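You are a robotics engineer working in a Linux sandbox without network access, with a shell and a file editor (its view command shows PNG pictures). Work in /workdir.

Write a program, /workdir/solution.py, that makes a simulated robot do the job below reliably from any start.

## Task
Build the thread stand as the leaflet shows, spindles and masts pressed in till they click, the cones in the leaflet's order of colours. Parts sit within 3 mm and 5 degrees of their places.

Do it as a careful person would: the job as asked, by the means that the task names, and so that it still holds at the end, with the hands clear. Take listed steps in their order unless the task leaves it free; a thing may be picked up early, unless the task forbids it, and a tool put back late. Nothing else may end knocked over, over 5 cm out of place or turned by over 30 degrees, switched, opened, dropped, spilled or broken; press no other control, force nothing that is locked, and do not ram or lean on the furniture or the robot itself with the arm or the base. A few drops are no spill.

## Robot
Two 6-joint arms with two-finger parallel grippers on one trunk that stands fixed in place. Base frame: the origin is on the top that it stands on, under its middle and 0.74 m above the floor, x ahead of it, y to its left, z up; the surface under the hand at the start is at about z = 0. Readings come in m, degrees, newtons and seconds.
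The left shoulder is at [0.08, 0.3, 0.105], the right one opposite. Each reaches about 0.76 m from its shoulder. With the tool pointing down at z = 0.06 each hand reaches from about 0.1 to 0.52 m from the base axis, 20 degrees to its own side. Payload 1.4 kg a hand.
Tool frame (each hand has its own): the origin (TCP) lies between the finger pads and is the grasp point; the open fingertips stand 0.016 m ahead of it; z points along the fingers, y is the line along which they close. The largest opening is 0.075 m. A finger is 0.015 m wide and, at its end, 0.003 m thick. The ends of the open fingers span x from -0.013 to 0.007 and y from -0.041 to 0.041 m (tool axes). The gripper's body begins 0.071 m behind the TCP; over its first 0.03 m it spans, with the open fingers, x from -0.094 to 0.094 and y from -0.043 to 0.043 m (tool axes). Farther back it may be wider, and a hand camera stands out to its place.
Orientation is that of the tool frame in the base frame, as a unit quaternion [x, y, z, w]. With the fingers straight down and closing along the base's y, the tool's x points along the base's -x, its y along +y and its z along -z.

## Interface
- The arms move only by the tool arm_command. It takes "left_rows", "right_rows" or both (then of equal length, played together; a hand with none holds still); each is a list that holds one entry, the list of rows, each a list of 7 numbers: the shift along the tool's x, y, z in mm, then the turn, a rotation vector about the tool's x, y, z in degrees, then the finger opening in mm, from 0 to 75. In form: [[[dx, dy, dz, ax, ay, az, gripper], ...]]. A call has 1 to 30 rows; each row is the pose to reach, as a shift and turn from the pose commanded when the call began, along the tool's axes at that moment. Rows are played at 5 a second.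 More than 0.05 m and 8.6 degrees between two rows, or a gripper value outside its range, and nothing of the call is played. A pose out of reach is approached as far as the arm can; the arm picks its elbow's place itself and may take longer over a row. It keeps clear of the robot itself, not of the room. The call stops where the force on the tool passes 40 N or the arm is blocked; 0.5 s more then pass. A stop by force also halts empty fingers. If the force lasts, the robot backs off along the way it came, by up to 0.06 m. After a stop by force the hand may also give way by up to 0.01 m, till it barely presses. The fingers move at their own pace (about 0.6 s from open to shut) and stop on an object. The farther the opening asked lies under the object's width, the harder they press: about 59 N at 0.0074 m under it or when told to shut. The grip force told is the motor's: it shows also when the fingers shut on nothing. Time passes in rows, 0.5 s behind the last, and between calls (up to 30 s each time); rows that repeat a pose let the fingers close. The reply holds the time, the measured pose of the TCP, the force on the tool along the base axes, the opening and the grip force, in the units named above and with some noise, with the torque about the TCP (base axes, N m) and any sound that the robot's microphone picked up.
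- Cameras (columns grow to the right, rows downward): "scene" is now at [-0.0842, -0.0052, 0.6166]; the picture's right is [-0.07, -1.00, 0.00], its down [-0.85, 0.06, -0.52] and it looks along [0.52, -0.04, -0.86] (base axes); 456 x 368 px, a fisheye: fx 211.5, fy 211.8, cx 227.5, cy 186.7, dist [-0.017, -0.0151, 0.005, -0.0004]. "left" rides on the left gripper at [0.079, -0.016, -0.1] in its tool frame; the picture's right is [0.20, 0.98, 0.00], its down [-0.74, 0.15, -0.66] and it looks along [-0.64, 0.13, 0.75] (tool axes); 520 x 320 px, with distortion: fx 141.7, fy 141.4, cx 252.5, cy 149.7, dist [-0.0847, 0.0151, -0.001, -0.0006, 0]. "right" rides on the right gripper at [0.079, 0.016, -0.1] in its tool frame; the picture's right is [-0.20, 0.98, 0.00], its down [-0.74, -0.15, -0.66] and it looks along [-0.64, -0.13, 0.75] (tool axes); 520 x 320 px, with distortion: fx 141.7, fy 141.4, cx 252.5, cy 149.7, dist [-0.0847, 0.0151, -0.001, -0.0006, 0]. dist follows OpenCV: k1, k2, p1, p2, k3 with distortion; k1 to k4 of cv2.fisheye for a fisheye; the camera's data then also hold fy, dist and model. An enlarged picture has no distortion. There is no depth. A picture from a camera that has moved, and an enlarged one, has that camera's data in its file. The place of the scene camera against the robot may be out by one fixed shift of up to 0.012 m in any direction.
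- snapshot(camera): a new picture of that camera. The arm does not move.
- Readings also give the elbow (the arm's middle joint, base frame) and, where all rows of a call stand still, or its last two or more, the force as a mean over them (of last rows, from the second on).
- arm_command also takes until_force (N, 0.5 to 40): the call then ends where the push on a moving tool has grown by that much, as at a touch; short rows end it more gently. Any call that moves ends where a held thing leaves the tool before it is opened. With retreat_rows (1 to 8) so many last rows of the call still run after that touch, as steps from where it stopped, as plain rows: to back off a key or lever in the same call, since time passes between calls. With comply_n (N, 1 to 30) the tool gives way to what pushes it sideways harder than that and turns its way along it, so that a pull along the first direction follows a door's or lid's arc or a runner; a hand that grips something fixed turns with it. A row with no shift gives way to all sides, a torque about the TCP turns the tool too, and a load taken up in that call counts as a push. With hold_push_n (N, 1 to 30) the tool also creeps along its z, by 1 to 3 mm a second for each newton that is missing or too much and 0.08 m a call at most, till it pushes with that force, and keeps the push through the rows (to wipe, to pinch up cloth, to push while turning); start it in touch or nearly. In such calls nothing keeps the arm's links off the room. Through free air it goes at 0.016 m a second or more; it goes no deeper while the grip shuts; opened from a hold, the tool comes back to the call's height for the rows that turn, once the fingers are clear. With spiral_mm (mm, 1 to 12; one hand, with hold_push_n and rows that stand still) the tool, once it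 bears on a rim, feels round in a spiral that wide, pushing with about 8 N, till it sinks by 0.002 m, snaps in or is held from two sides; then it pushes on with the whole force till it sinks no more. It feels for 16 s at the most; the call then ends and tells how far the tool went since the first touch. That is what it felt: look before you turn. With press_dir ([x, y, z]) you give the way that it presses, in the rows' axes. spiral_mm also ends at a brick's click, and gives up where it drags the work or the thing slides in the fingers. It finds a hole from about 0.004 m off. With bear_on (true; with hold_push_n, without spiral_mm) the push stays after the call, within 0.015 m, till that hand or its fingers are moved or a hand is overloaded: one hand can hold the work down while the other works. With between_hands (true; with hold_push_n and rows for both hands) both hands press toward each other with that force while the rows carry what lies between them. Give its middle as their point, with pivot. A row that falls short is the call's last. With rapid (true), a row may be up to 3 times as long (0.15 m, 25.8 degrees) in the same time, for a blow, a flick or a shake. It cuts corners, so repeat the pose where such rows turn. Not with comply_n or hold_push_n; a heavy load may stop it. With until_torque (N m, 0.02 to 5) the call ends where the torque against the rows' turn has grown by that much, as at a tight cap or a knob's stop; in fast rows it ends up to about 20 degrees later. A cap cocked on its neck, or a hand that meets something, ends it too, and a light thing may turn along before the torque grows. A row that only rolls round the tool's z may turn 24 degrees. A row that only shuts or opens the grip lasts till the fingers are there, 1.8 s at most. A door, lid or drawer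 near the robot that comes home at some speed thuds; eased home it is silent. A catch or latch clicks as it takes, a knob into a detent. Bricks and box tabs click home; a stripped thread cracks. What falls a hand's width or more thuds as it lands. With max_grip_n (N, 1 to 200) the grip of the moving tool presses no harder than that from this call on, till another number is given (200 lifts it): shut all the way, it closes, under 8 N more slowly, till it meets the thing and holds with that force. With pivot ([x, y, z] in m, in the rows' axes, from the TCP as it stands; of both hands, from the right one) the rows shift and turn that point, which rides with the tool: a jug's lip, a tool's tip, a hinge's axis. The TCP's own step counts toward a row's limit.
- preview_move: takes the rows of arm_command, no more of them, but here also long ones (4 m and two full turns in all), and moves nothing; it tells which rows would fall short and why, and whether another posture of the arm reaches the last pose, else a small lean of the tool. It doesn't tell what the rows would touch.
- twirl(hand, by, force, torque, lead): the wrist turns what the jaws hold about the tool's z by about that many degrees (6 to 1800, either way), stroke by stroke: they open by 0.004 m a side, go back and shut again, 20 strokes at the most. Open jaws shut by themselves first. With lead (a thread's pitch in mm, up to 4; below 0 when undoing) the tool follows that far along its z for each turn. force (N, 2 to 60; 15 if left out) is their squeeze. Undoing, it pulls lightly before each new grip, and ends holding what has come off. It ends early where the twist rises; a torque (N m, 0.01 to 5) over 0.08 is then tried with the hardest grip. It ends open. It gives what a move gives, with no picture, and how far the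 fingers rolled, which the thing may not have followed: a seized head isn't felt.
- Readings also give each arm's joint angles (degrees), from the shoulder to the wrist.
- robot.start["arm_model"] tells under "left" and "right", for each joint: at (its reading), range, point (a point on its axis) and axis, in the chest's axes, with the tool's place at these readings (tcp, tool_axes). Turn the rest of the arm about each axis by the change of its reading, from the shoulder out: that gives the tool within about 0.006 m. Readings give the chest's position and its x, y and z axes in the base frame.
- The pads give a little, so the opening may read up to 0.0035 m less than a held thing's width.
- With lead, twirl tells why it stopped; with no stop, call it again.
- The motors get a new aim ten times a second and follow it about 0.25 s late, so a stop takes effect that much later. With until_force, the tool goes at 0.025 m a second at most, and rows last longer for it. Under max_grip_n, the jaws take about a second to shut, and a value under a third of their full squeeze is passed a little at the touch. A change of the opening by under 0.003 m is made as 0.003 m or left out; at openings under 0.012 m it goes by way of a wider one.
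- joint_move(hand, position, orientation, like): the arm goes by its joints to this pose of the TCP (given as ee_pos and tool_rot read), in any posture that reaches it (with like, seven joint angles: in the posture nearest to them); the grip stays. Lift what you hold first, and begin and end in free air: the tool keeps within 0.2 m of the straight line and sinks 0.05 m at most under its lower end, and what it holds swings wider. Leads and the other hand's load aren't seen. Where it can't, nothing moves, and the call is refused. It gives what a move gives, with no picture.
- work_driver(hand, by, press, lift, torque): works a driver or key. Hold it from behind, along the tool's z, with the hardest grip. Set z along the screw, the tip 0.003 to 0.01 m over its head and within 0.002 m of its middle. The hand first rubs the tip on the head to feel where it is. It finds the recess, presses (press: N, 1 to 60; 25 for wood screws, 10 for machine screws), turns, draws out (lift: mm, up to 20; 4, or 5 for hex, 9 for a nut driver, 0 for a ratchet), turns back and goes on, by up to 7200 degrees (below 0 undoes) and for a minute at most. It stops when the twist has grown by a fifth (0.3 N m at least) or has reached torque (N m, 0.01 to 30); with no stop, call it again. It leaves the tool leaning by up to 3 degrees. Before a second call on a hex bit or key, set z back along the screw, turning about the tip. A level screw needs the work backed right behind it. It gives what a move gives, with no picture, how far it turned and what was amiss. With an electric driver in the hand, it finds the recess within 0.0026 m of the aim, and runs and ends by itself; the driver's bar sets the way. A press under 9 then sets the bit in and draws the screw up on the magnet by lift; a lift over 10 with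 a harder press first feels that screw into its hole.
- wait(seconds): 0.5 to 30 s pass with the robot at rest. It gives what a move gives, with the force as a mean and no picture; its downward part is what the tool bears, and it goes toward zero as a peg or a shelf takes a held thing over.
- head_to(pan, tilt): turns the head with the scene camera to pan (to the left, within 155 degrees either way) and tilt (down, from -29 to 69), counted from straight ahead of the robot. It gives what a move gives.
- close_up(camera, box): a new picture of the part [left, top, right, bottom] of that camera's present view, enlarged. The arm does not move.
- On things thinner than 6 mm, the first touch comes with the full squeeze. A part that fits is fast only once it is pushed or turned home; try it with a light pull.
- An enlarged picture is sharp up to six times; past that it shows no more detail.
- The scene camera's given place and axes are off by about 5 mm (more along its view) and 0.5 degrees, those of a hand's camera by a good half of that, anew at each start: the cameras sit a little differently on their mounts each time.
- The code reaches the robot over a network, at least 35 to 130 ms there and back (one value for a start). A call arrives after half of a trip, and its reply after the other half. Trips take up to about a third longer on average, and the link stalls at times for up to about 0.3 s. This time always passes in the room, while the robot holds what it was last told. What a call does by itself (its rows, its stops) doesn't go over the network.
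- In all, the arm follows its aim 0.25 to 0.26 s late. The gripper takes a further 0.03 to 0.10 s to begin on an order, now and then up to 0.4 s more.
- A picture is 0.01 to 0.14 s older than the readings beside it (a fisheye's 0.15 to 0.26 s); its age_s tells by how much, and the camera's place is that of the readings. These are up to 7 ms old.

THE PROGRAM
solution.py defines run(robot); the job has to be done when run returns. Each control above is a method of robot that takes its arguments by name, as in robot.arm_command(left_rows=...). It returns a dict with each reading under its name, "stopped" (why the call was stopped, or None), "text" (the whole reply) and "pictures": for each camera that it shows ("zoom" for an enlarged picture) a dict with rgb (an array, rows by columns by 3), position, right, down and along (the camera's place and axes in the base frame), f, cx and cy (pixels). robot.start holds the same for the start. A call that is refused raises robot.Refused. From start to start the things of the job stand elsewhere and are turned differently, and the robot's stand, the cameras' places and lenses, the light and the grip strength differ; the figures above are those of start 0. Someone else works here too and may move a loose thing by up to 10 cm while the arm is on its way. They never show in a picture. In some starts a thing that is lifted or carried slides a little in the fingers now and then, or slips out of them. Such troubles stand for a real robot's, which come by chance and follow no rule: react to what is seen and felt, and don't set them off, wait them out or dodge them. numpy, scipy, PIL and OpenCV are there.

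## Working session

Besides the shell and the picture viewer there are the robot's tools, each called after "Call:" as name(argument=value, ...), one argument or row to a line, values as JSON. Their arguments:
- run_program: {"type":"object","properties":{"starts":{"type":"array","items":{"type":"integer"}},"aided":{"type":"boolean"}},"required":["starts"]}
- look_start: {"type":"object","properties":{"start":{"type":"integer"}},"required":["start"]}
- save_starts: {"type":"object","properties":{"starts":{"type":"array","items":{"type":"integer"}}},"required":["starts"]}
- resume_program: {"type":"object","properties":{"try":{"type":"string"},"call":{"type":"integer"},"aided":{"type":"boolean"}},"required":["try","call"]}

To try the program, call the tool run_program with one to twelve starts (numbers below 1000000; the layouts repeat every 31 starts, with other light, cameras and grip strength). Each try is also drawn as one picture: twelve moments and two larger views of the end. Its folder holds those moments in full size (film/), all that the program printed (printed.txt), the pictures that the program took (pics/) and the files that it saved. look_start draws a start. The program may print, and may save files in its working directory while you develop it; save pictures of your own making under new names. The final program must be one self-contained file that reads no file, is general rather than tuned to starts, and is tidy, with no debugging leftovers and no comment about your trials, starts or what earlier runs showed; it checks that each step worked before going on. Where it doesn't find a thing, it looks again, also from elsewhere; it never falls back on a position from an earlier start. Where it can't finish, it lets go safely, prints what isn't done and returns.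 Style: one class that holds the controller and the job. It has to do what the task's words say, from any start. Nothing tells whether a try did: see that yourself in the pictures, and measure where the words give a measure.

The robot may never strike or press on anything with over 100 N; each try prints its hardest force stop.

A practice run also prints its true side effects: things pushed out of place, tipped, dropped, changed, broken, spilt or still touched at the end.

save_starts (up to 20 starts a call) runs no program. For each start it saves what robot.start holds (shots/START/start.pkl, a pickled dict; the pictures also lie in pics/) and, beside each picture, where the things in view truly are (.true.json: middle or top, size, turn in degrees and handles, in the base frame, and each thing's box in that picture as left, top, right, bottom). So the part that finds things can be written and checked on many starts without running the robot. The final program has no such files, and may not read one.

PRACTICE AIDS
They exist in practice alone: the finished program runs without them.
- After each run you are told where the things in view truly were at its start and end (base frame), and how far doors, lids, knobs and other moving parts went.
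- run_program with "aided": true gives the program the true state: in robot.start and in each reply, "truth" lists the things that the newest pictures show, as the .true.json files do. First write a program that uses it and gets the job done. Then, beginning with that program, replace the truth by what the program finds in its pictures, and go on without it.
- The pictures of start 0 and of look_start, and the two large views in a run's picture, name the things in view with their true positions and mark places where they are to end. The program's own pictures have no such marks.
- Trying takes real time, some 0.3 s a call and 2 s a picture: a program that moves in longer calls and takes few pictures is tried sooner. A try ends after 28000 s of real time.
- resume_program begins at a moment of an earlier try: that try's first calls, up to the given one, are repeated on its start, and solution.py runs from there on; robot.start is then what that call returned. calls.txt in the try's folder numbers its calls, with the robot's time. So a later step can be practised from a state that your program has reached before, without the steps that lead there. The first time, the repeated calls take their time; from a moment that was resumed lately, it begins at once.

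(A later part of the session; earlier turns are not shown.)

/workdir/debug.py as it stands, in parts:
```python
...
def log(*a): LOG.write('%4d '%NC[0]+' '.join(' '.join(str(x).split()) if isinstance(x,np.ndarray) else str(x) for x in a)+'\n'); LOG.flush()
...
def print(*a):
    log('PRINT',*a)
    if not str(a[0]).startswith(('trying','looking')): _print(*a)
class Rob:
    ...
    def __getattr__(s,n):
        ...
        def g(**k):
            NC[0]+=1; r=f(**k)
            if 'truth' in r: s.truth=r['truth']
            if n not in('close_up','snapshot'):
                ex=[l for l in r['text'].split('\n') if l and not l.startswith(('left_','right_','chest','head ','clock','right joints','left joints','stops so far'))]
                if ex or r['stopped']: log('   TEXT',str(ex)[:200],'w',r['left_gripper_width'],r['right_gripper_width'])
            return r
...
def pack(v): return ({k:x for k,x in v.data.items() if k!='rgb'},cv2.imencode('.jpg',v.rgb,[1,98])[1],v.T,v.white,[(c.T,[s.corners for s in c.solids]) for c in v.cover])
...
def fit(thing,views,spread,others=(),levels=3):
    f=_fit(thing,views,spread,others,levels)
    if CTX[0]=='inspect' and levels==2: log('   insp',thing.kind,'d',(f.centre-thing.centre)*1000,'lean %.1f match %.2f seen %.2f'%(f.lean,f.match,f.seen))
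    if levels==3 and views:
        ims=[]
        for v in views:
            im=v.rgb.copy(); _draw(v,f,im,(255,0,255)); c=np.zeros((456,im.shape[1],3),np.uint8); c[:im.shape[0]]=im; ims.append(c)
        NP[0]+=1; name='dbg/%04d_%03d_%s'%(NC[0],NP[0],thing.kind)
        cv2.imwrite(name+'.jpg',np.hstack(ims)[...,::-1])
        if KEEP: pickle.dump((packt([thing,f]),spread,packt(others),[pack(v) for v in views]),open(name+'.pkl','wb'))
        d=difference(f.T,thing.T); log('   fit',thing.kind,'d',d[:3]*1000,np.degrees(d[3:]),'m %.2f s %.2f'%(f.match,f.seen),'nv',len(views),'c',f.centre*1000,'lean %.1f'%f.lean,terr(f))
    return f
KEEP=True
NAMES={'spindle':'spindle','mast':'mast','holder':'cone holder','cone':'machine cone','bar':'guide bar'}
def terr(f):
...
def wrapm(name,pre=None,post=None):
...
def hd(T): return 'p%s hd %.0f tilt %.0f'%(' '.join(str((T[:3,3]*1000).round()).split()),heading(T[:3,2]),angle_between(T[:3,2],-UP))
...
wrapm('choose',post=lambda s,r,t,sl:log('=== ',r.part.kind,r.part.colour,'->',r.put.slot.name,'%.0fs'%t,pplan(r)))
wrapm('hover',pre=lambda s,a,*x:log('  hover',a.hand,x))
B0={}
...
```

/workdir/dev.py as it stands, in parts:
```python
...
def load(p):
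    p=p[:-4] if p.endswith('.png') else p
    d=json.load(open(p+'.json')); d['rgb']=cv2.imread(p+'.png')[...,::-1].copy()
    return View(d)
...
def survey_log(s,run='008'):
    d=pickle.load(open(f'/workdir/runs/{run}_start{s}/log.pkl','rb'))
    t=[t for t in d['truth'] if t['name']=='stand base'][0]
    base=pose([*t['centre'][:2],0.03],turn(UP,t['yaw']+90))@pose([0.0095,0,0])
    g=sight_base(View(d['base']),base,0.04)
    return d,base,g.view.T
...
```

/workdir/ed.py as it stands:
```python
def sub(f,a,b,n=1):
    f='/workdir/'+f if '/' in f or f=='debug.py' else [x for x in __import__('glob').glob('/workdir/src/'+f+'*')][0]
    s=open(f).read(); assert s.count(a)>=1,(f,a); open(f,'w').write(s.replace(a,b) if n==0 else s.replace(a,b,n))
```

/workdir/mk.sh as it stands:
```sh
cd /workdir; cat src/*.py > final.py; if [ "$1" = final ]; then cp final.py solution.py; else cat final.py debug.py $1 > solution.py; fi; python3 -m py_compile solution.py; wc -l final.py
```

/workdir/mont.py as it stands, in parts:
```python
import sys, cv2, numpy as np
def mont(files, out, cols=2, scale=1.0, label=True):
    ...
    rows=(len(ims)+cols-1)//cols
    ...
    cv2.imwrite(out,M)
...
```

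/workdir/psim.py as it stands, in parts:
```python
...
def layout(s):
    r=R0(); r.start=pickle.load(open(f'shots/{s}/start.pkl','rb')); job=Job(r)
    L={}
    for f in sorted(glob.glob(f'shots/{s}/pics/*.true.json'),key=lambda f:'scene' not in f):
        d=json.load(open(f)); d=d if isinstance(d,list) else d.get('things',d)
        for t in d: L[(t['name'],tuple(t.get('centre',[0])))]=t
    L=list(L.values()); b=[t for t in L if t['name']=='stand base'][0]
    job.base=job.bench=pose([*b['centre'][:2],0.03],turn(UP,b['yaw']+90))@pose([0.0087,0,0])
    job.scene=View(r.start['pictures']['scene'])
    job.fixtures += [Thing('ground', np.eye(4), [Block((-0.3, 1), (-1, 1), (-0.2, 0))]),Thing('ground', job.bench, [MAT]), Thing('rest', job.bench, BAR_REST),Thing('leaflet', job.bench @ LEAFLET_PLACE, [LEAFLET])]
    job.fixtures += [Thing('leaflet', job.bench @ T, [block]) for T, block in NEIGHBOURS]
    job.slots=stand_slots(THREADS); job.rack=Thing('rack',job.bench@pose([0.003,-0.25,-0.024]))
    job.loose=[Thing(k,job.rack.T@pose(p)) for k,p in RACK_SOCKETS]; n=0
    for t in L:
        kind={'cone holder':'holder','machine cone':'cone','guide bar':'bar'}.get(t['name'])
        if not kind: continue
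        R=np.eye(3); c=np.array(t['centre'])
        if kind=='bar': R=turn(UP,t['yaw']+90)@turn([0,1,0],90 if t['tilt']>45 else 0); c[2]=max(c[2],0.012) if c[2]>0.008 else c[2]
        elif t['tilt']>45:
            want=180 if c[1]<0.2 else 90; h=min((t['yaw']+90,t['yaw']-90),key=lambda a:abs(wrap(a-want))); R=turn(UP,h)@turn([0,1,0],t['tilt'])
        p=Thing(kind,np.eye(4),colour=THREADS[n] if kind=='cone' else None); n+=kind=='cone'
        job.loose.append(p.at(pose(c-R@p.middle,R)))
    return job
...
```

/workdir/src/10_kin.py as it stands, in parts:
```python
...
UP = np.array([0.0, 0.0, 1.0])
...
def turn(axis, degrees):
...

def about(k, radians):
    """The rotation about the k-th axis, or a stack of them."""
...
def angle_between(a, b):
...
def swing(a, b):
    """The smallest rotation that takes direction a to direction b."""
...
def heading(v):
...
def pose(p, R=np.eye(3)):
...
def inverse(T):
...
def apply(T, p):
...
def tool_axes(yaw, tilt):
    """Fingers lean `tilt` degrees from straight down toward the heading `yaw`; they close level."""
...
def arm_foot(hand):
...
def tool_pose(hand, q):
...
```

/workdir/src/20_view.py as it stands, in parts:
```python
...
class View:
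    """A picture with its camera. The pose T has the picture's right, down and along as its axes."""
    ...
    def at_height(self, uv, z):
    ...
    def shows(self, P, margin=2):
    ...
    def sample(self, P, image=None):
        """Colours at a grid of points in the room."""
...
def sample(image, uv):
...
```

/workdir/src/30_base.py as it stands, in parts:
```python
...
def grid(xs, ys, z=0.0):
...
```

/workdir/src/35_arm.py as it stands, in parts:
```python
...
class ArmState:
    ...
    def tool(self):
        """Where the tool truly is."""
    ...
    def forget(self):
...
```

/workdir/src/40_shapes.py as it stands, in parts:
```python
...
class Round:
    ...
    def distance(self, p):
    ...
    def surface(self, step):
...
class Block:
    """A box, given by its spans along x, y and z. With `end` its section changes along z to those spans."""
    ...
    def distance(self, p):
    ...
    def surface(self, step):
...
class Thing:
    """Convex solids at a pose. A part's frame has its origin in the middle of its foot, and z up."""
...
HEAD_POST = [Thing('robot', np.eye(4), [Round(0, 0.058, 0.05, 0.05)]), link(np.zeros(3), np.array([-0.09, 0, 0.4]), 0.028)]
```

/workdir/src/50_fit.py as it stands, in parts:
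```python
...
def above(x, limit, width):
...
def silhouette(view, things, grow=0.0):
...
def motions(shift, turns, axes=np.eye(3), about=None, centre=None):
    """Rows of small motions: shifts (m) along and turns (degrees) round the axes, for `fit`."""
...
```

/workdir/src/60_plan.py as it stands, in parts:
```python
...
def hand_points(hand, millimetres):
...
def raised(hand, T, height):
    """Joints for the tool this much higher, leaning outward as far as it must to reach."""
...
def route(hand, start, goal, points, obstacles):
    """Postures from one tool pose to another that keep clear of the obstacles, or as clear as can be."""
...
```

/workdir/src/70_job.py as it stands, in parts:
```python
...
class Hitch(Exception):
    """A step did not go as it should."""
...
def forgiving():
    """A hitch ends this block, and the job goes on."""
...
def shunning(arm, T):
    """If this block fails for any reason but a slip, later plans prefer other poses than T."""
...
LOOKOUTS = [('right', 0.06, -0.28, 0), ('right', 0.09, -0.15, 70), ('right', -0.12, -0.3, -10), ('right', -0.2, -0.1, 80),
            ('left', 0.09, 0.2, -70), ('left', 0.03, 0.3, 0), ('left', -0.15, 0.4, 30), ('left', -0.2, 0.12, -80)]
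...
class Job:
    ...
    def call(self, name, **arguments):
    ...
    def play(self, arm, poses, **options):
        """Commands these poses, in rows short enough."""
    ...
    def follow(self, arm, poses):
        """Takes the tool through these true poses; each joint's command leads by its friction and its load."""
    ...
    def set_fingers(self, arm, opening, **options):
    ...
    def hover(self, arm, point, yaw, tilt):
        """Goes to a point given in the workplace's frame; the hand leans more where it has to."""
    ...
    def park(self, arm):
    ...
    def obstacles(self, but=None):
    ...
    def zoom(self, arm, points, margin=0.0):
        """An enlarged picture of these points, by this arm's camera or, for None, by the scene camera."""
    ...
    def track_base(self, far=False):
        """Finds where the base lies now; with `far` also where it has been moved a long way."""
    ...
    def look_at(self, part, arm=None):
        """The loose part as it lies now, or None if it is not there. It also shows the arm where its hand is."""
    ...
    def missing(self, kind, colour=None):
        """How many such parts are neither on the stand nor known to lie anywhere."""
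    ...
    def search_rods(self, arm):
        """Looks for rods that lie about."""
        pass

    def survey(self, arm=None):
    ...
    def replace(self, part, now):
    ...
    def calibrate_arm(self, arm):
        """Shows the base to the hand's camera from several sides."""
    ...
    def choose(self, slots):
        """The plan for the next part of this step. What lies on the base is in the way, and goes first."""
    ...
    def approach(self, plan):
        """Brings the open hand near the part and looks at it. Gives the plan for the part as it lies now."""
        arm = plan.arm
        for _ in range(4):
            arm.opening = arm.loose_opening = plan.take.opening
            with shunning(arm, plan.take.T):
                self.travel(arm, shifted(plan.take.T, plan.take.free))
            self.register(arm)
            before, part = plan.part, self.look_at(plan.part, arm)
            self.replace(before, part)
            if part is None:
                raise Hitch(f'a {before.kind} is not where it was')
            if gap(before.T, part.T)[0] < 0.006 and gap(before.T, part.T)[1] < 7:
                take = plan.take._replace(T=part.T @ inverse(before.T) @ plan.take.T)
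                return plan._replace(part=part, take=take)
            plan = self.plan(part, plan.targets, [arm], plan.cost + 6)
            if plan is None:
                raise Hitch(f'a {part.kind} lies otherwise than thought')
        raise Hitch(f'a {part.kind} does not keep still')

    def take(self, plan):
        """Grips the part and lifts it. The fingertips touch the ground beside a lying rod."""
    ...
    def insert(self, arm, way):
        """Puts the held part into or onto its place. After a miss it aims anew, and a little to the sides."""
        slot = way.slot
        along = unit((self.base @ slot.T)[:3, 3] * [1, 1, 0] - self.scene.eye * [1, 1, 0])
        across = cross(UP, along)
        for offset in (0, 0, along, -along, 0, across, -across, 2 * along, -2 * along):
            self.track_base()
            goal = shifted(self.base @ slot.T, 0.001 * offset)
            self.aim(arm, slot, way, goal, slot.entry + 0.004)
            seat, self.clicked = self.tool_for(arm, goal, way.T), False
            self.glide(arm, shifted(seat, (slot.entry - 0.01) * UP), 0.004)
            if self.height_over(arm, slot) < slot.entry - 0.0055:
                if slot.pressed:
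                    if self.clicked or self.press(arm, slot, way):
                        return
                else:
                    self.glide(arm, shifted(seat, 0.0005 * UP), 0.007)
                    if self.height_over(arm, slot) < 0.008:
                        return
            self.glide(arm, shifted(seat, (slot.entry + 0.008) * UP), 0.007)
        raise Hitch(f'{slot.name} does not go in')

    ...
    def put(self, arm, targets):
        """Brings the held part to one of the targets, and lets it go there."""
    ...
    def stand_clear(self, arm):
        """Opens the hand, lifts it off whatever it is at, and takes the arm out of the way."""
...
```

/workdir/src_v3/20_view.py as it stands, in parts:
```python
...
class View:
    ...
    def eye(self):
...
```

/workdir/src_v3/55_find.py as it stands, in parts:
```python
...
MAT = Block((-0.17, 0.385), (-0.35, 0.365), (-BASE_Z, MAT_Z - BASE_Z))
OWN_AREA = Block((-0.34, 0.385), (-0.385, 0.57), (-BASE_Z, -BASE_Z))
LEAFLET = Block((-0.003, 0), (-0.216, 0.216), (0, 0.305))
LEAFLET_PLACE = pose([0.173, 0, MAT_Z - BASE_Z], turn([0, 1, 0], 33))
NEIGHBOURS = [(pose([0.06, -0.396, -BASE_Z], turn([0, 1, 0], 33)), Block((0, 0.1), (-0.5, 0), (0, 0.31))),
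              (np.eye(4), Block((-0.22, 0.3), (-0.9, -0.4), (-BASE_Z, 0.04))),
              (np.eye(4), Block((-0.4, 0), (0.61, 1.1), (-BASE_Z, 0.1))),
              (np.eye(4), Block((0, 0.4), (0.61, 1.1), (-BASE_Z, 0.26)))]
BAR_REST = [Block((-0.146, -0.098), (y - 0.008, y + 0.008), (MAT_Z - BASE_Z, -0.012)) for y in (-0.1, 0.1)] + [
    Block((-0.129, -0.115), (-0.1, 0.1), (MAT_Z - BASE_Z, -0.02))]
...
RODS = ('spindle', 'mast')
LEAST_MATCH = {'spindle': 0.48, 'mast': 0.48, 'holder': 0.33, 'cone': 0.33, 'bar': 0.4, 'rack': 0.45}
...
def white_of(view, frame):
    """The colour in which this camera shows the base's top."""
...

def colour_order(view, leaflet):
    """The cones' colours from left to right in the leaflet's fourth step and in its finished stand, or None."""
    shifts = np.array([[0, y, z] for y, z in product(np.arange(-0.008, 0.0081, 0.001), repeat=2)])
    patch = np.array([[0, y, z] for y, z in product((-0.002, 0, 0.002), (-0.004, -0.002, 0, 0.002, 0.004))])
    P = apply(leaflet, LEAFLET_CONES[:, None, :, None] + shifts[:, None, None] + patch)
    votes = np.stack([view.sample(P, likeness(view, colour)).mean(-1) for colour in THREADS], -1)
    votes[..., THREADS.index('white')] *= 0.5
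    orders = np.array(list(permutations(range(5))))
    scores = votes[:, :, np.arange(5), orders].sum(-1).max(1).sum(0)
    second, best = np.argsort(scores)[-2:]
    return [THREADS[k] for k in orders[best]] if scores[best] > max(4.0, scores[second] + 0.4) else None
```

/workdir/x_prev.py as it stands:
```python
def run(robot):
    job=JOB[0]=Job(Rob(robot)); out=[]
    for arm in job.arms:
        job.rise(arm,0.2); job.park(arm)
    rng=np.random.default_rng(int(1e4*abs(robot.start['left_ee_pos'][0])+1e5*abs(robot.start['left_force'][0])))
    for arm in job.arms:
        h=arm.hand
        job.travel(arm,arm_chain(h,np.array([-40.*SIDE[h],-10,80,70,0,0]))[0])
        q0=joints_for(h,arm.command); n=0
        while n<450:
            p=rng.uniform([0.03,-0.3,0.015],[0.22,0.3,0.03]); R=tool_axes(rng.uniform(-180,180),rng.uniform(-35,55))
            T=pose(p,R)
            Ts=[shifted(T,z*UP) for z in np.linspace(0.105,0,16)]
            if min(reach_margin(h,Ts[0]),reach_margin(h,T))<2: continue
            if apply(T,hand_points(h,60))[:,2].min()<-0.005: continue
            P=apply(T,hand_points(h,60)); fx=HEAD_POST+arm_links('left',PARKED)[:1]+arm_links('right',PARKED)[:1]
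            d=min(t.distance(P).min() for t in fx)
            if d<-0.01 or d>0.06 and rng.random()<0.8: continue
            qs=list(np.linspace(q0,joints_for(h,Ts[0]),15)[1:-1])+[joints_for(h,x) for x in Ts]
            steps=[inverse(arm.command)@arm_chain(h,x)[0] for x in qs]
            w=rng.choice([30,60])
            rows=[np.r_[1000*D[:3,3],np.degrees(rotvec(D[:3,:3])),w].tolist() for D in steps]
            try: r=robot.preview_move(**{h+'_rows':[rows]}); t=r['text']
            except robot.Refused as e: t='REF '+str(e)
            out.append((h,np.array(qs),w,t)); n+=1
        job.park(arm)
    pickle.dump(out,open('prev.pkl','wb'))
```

View /workdir/view/m.png

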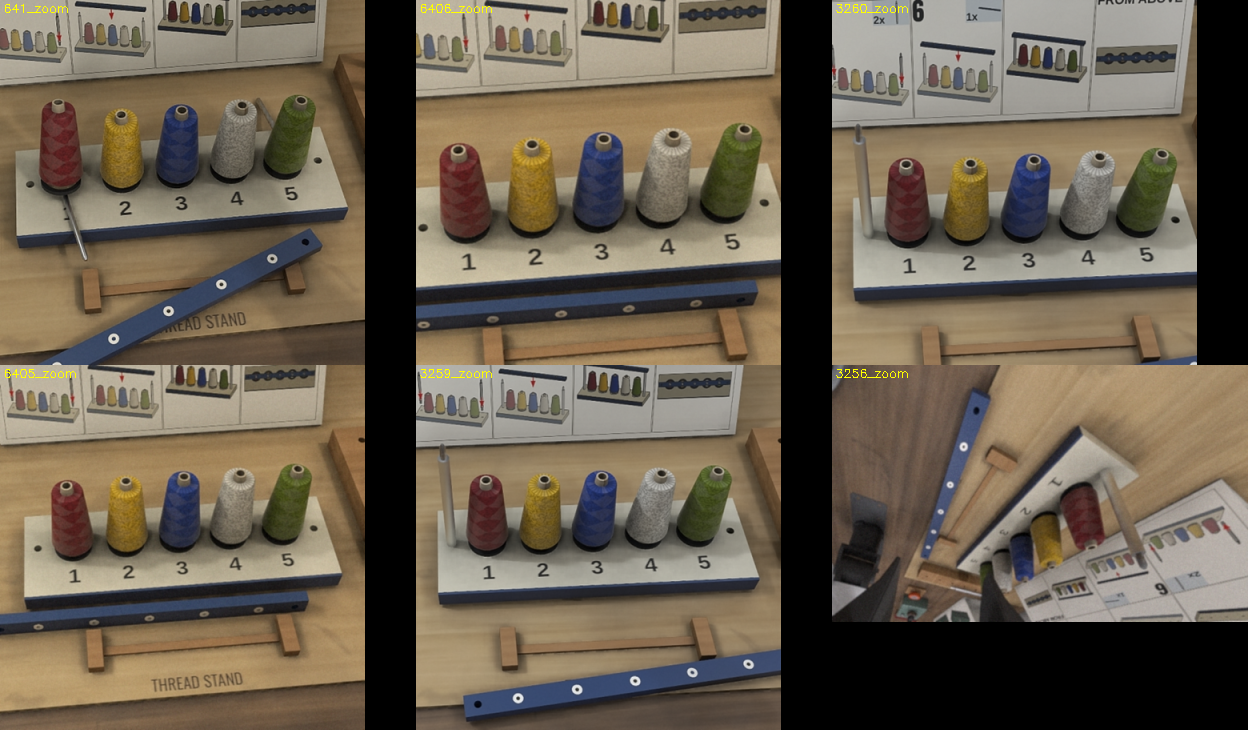

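```bash
cd /workdir && cat > e2.py <<'E'
from ed import sub
sub('55','''def colour_order(''','''def grey_streaks(view, place, rod, known):
    """Pairs of end points of grey streaks of the rod's size on the level of `place`, the clearest first."""
    n = np.log((view.rgb + np.float32(3)) / (np.float32(view.white) + 3))
    free = 1 - silhouette(view, view.cover + known, 2)
    image = np.dstack([0.5 * n.mean(-1), n[..., 0] - n[..., 2], free])
    span, half, streaks = np.arange(-0.15, 0.15, 0.001), round(1000 * rod.corners[:, 0].max()), []
    for yaw in range(0, 180, 3):
        P = apply(pose(place, turn(UP, yaw)), grid(span[::3], span))
        strips = cv2.blur(view.sample(P, image), (half | 1, 3))
        left, right = (np.roll(strips, k, axis=1) for k in (half + 3, -half - 3))
        contrast = np.minimum(*(np.linalg.norm((strips - side)[..., :2], axis=-1) for side in (left, right)))
        grey = above(-abs(strips[..., 1] - 0.1), -0.3, 0.08) * above(strips[..., 0], -0.85, 0.1)
        clear = np.minimum(contrast / 0.12, 1) * grey * view.shows(P) * (np.minimum(left, right) * strips)[..., 2]
        score = ndimage.uniform_filter1d(clear, round(rod.height / 0.003), axis=0, mode='constant')
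        for at in np.argwhere((score == ndimage.maximum_filter(score, (40, 25))) & (score > 0.25)):
            streaks.append((score[tuple(at)], P[tuple(at)] + np.outer([-0.5, 0.5], rod.height * turn(UP, yaw)[:, 0])))
    chosen = []
    for _, ends in sorted(streaks, key=lambda streak: -streak[0]):
        if all(np.linalg.norm((ends - other).mean(0)) > 0.025 for other in chosen):
            chosen.append(ends)
    return chosen[:3]


def laid(rod, eye, ends, supports):
    """The rod between the lines of sight to these ends, at the heights at which both its halves rest on something."""
    heights = grid(*[np.arange(0.002, 0.07, 0.002)] * 2)[..., :2].reshape(-1, 2, 1)
    ends = eye + (ends - eye) * (heights - eye[2]) / (ends[:, 2:] - eye[2])
    P = np.linspace(ends[:, 0], ends[:, 1], 24, axis=1)
    gaps = np.min([thing.distance(P) for thing in supports], axis=0) - rod.corners[:, 0].max()
    misfit = abs(np.linalg.norm(ends[:, 1] - ends[:, 0], axis=1) - rod.height)
    foot, top = sorted(ends[np.argmin(abs(gaps.reshape(-1, 2, 12).min(2)).sum(1) + 0.1 * misfit)], key=lambda p: p[0])
    return rod.at(pose((foot + top) / 2, swing(UP, top - foot)) @ pose(-rod.middle))


def colour_order(''')
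sub('70','''        """Looks for rods that lie about."""
        pass
''','''        """Looks over the workplace, piece by piece, for missing rods that lie about."""
        rods, found = [Thing(kind, np.eye(4)) for kind in RODS if self.missing(kind) > 0], []
        known = [t for t in self.obstacles() if t.kind not in ('ground', 'base', 'rack')]
        for place in apply(self.bench, TILES) if rods else ():
            view = (arm is None or np.linalg.norm(place - arm.tool[:3, 3]) < 0.38) and self.zoom(arm, [place], 0.13)
            for rod in rods if view else ():
                for ends in grey_streaks(view, place, rod, known):
                    guess = laid(rod, view.eye, ends, self.obstacles())
                    found.append(fit(guess, [view], motions([0.002, 0.002, 0.012], [1.5, 1.5, 0], guess.T[:3, :3]), known, 2))
        for rod in sorted(found, key=lambda t: -t.match * t.seen ** 0.5):
            if (rod.match > LEAST_MATCH[rod.kind] and rod.seen > 0.25 and self.missing(rod.kind) > 0
                    and all(t.distance(rod.points(0.01)).mean() > 0.012 for t in self.loose if t.kind in RODS)):
                self.replace(rod, self.look_at(rod))
''')
sub('55',"LEAFLET = Block(","TILES = grid([-0.22, -0.03, 0.16], [-0.28, -0.09, 0.1, 0.29, 0.47], -0.018).reshape(-1, 3)\nLEAFLET = Block(")
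sub('70','''        arm = plan.arm
        with forgiving():
            plan = self.approach(plan)
            with shunning(arm, plan.take.T):
                self.take(plan)
            self.put(arm, plan.targets)
''','''        arm = plan.arm
        with forgiving():
            arm.failures += 1
            if arm.failures % 3 == 0:
                arm.forget()
                self.calibrate_arm(arm)
            plan = self.approach(plan)
            with shunning(arm, plan.take.T):
                self.take(plan)
            self.put(arm, plan.targets)
            arm.failures = 0
''')
sub('70',"for offset in (0, 0, along, -along, 0, across, -across, 2 * along, -2 * along):","for offset in (0, 0, along, -along, across, -across, 2 * along, -2 * along):")
sub('debug.py',"            NC[0]+=1; r=f(**k)\n","            NC[0]+=1\n            if NC[0]==CAP: raise RuntimeError('call cap')\n            r=f(**k)\n")
sub('debug.py',"KEEP=True\n","KEEP=True; CAP=1500\n")
sub('debug.py',"'m %.2f s %.2f'%(f.match,f.seen),'nv'","'m %.2f s %.2f'%(f.match,f.seen),'dr',f.drift*1000,'nv'")
sub('debug.py',"wrapm('hover'","wrapm('regain_step',post=lambda s,r,t,a:log('  resync',a.hand,a.in_step))\nwrapm('hover'")
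E
python3 e2.py; cat > x_drop.py <<'E'

# ---- practice: let go of chosen parts on the way, to exercise the recovery
_travel=Job.travel; SEEN={}
_rng=np.random.default_rng(int(time.time()*1000)%100000+os.getpid())
def travel(s,arm,T):
    if arm.held:
        k=arm.held.kind
        if id(CUR[0])!=CUR[1]:
            CUR[1]=id(CUR[0]); SEEN[k]=SEEN.get(k,0)+1
            if SEEN[k] in DROPS.get(k,()):
                points=np.vstack([hand_points(arm.hand,round(1000*arm.width)),apply(arm.held.T,arm.held.surface(0.008))])
                path=route(arm.hand,arm.tool,T,points,s.obstacles()); n=max(2,int(len(path)*_rng.uniform(0.25,0.95)))
                s.follow(arm,[tool_pose(arm.hand,q) for q in path[1:n]])
                log('PRINT FORCED DROP',k,hd(arm.tool)); arm.held=None; arm.opening=arm.width+0.012
                try: s.play(arm,[arm.command]*4)
                except Hitch: pass
                arm.opening=0.0; arm.halted=True
                raise Hitch('the held thing left the tool (forced)')
    return _travel(s,arm,T)
Job.travel=travel
CUR=[None,None]; KEEPP=[]
wrapm('take',pre=lambda s,p:(KEEPP.append(p),CUR.__setitem__(0,p)))
_sr=Job.search_rods
def search_rods(s,arm):
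    global grey_streaks
    gs=grey_streaks
    def g(view,place,rod,known):
        NP[0]+=1; pickle.dump((pack(view),place,rod.kind,[(t.kind,t.T,[c.corners for c in t.solids]) for t in known],s.base,s.robot.truth,getattr(s,'to_true',None)),open('dbg/%04d_%03d_tile.pk'%(NC[0],NP[0]),'wb'))
        return gs(view,place,rod,known)
    grey_streaks=g
    try: _sr(s,arm)
    finally: grey_streaks=gs
Job.search_rods=search_rods
E
cat > t23.py <<'E'
from dev import *
import time
for s in map(int,sys.argv[1].split(',')):
    d,base,camT=survey_log(s); bv=View(d['base'],camT); white=white_of(bv,base)
    out=[]
    for k in [k for k in d if k.startswith('tile')]:
        v=View(d[k],camT,white); place=v.at_height(np.array([v.w/2,v.h/2]),0.012)
        if OWN_AREA.distance(apply(inverse(base),place))>0.02: continue
        known=[Thing('leaflet',base@LEAFLET_PLACE,[LEAFLET]),Thing('rest',base,BAR_REST)]+HEAD_POST+[Thing('leaflet', base @ T, [block]) for T, block in NEIGHBOURS]
        sup=[Thing('ground', np.eye(4), [Block((-0.3, 1), (-1, 1), (-0.2, 0))]),Thing('ground', base, [MAT]),Thing('base',base)]
        for kind in RODS:
            rod=Thing(kind,np.eye(4)); t=time.time()
            for ends in grey_streaks(v,place,rod,known):
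                g=laid(rod,v.eye,ends,sup); f=fit(g,[v],motions([0.002,0.002,0.012],[1.5,1.5,0],g.T[:3,:3]),known,2)
                if f.match>0.42: out.append('%s %s m%.2f s%.2f'%(kind[0],(apply(inverse(base),f.centre)*1000).round(),f.match,f.seen))
    print(s,'%.1fs'%(time.time()-t),'; '.join(out))
E
python3 t23.py 0,1,2,3 2>&1 | sed 's/  */ /g'
```

```text
0 0.3s s [-346. -195. -26.] m0.50 s1.00; s [-331. -394. -27.] m0.46 s1.00; s [-338. -368. -27.] m0.47 s1.00; m [-330. -362. -24.] m0.44 s1.00; m [-338. -333. -24.] m0.44 s1.00; m [-124. -251. -18.] m0.54 s1.00; s [-97. -9. -22.] m0.67 s1.00; s [-180. 2. -27.] m0.61 s1.00; s [-97. 21. -22.] m0.63 s1.00; m [-183. 20. -25.] m0.55 s1.00; m [-186. 147. -24.] m0.42 s1.00; m [-184. 84. -24.] m0.56 s1.00; s [-98. 472. -27.] m0.56 s1.00; s [-73. 491. -27.] m0.53 s1.00; s [-344. 386. -27.] m0.50 s1.00; m [-213. 447. -22.] m0.45 s1.00; m [-310. 506. -24.] m0.43 s1.00; s [ 200. -331. -21.] m0.48 s1.00; s [ 176. -314. -21.] m0.47 s1.00; s [ 0. -175. -4.] m0.49 s1.00; m [ 171. -312. -18.] m0.48 s1.00; m [ 47. -212. -18.] m0.52 s1.00; s [ 67. -3. -19.] m0.49 s1.00; s [ 67. 25. -19.] m0.49 s1.00; s [ 67. 52. -20.] m0.46 s1.00; m [61. 63. -8.] m0.42 s1.00; s [129. 305. -21.] m0.50 s1.00; s [224. 351. -20.] m0.52 s1.00
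1 0.3s s [ -85. -287. -21.] m0.57 s1.00; s [-102. -268. -21.] m0.53 s1.00; s [-122. -246. -21.] m0.55 s1.00; m [-112. -261. -18.] m0.47 s1.00; m [-323. -345. -24.] m0.44 s1.00; m [-339. -206. -23.] m0.45 s1.00; s [-71. -5. -18.] m0.62 s1.00; s [-97. -21. -20.] m0.59 s1.00; s [-97. 15. -20.] m0.60 s1.00; m [-67. 30. -8.] m0.56 s1.00; m [-75. 48. -14.] m0.51 s1.00; m [-74. 79. -16.] m0.53 s1.00; s [-342. 402. -26.] m0.46 s1.00; s [-342. 434. -26.] m0.49 s1.00; s [-121. 490. -27.] m0.57 s1.00; m [-124. 491. -24.] m0.48 s1.00; m [-340. 414. -24.] m0.48 s1.00; m [-249. 450. -21.] m0.46 s1.00; s [ 217. -329. -21.] m0.49 s1.00; s [ 226. -304. -21.] m0.50 s1.00; s [ 137. -315. -21.] m0.54 s1.00; m [ 180. -311. -18.] m0.49 s1.00; m [ 61. -202. -20.] m0.46 s1.00; m [ 172. -336. -18.] m0.44 s1.00; s [ 67. -2. -19.] m0.50 s1.00; s [ 67. 25. -19.] m0.53 s1.00; s [ 67. 52. -19.] m0.52 s1.00; m [ 67. 27. -15.] m0.47 s1.00; m [ 66. 60. -14.] m0.46 s1.00; m [ 67. 87. -15.] m0.45 s1.00; s [135. 324. -21.] m0.52 s1.00; s [234. 351. -20.] m0.62 s1.00; s [ 29. 351. -20.] m0.53 s1.00; m [115. 307. -19.] m0.44 s1.00
2 0.4s s [-333. -204. -27.] m0.50 s1.00; s [-333. -178. -27.] m0.48 s1.00; s [-312. -394. -27.] m0.49 s1.00; m [-319. -361. -24.] m0.43 s1.00; m [-325. -339. -24.] m0.46 s1.00; m [-118. -253. -18.] m0.52 s1.00; s [-71. -6. -18.] m0.65 s1.00; s [-71. 28. -18.] m0.62 s1.00; s [-180. -6. -27.] m0.69 s1.00; m [-76. 30. -13.] m0.50 s1.00; m [-76. 53. -14.] m0.49 s1.00; m [-74. 84. -17.] m0.52 s1.00; s [-108. 481. -27.] m0.48 s1.00; s [-306. 555. -27.] m0.57 s1.00; s [-336. 386. -27.] m0.45 s1.00; m [-229. 448. -25.] m0.46 s1.00; m [-101. 494. -24.] m0.47 s1.00; s [ 218. -332. -21.] m0.49 s1.00; s [ 191. -317. -21.] m0.47 s1.00; s [ 235. -311. -20.] m0.48 s1.00; m [ 171. -306. -18.] m0.53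 s1.00; m [ 59. -210. -16.] m0.52 s1.00; m [ 226. -308. -18.] m0.49 s1.00; s [ 66. -6. -19.] m0.50 s1.00; s [ 67. 18. -19.] m0.47 s1.00; s [ 67. 52. -19.] m0.49 s1.00; m [61. 58. -9.] m0.43 s1.00; s [113. 346. -22.] m0.54 s1.00; s [264. 351. -20.] m0.51 s1.00; s [150. 344. -21.] m0.49 s1.00; m [105. 352. -17.] m0.47 s1.00; m [158. 348. -18.] m0.43 s1.00
3 0.3s s [-341. -197. -26.] m0.47 s1.00; s [-304. -380. -27.] m0.43 s1.00; m [-104. -248. -18.] m0.44 s1.00; s [-73. -24. -18.] m0.59 s1.00; s [-70. 1. -17.] m0.67 s1.00; s [-179. -15. -27.] m0.69 s1.00; m [-74. 15. -14.] m0.48 s1.00; m [-74. 43. -17.] m0.51 s1.00; m [-71. 68. -16.] m0.51 s1.00; s [-127. 445. -27.] m0.50 s1.00; s [-103. 463. -27.] m0.50 s1.00; s [-85. 484. -27.] m0.48 s1.00; m [-312. 508. -24.] m0.49 s1.00; m [-320. 481. -24.] m0.45 s1.00; s [ 223. -330. -20.] m0.50 s1.00; s [ 193. -312. -21.] m0.48 s1.00; s [ 203. -290. -22.] m0.45 s1.00; m [ 180. -309. -18.] m0.48 s1.00; m [ 227. -306. -18.] m0.47 s1.00; m [ 63. -302. -19.] m0.48 s1.00; s [51. -4. -0.] m0.50 s1.00; s [51. 22. -0.] m0.47 s1.00; s [52. 50. -0.] m0.45 s1.00; m [ 67. 29. -15.] m0.42 s1.00; s [150. 371. -23.] m0.57 s1.00; s [164. 338. -22.] m0.52 s1.00; m [152. 335. -19.] m0.43 s1.00; m [127. 359. -19.] m0.50 s1.00; m [188. 352. -17.] m0.43 s1.00
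```

```bash
cd /workdir && cat > x_rods.py <<'E'

Job.search_rods=lambda s,arm:None
import re
START=int((re.findall(r'start(\d+)',os.getcwd()) or [-1])[-1]); log('cwd',os.getcwd(),START)
def scatter(s):
    rng=np.random.default_rng(int(time.time())%1000+os.getpid()); arm=s.arms[0]
    for k in range(7):
        with forgiving():
            s.track_base(); kind='spindle' if k<5 else 'mast'
            plan=s.choose([sl for sl in s.slots if sl.kind==kind and not sl.done][:1]); arm=plan.arm
            plan=s.approach(plan); s.take(plan)
            p=[rng.uniform(-0.2,0.08),rng.uniform(-0.2,0.25),0.13 if k<5 else 0.16]
            T=pose(apply(s.bench,p),tool_axes(heading(apply(s.bench,p)-arm_foot(arm.hand))+rng.uniform(-30,30),angle_between(arm.tool[:3,2],-UP)+8))
            s.travel(arm,tool_pose(arm.hand,raised(arm.hand,T,0))); arm.held=None
            s.set_fingers(arm,0.04); s.call('wait',seconds=2)
        s.stand_clear(arm)
    s.call('wait',seconds=5); s.track_base(); out=[]
    def tiles(arm):
        for place in apply(s.bench,TILES):
            v=(arm is None or np.linalg.norm(place-arm.tool[:3,3])<0.38) and s.zoom(arm,[place],0.13)
            if v: out.append((arm and arm.hand,pack(v),place,s.robot.truth))
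    tiles(None); truth=s.robot.snapshot(camera='scene').get('truth')
    for hand,x,y,yaw in LOOKOUTS[1::2]:
        arm,other=sorted(s.arms,key=lambda a:a.hand!=hand); s.park(other); s.hover(arm,[x,y,0.21],yaw,25); tiles(arm)
    pickle.dump((out,truth,s.base,s.bench,s.to_true,[(t.kind,t.colour,t.T) for t in s.loose+[s.rack]]),open('rods.pkl','wb'))
_build=Job.build
SAMPLE=[np.array(p) for p in SAMPLE_STARTS]
Job.build=lambda s: scatter(s) if any(np.linalg.norm(p-s.robot.start['left_ee_pos'])<0.002 for p in SAMPLE) else _build(s)
E
python3 - <<'E'
import pickle
P={s:pickle.load(open(f'shots/{s}/start.pkl','rb'))['left_ee_pos'] for s in (0,2,3,4,6,8,12,14,19)}
print(P)
s=open('x_rods.py').read().replace('SAMPLE_STARTS',str([list(P[k]) for k in (2,3,6,8)])); open('x_rods.py','w').write(s)
E
sh mk.sh x_rods.py
```

```text
{0: [0.3977, 0.2947, 0.1196], 2: [0.3969, 0.2949, 0.1131], 3: [0.395, 0.2982, 0.1131], 4: [0.3977, 0.2954, 0.1155], 6: [0.3985, 0.2949, 0.1149], 8: [0.398, 0.2953, 0.1101], 12: [0.398, 0.2949, 0.1161], 14: [0.3979, 0.2954, 0.1128], 19: [0.3968, 0.2951, 0.1136]}
2045 final.py
```

```bash
cd /workdir && sed -i 's/left_ee_pos'"'"'\])<0.002/left_ee_pos'"'"'])<0.0003/' x_rods.py && grep -c "<0.0003" x_rods.py && sh mk.sh x_rods.py
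```

```text
1
2045 final.py
```

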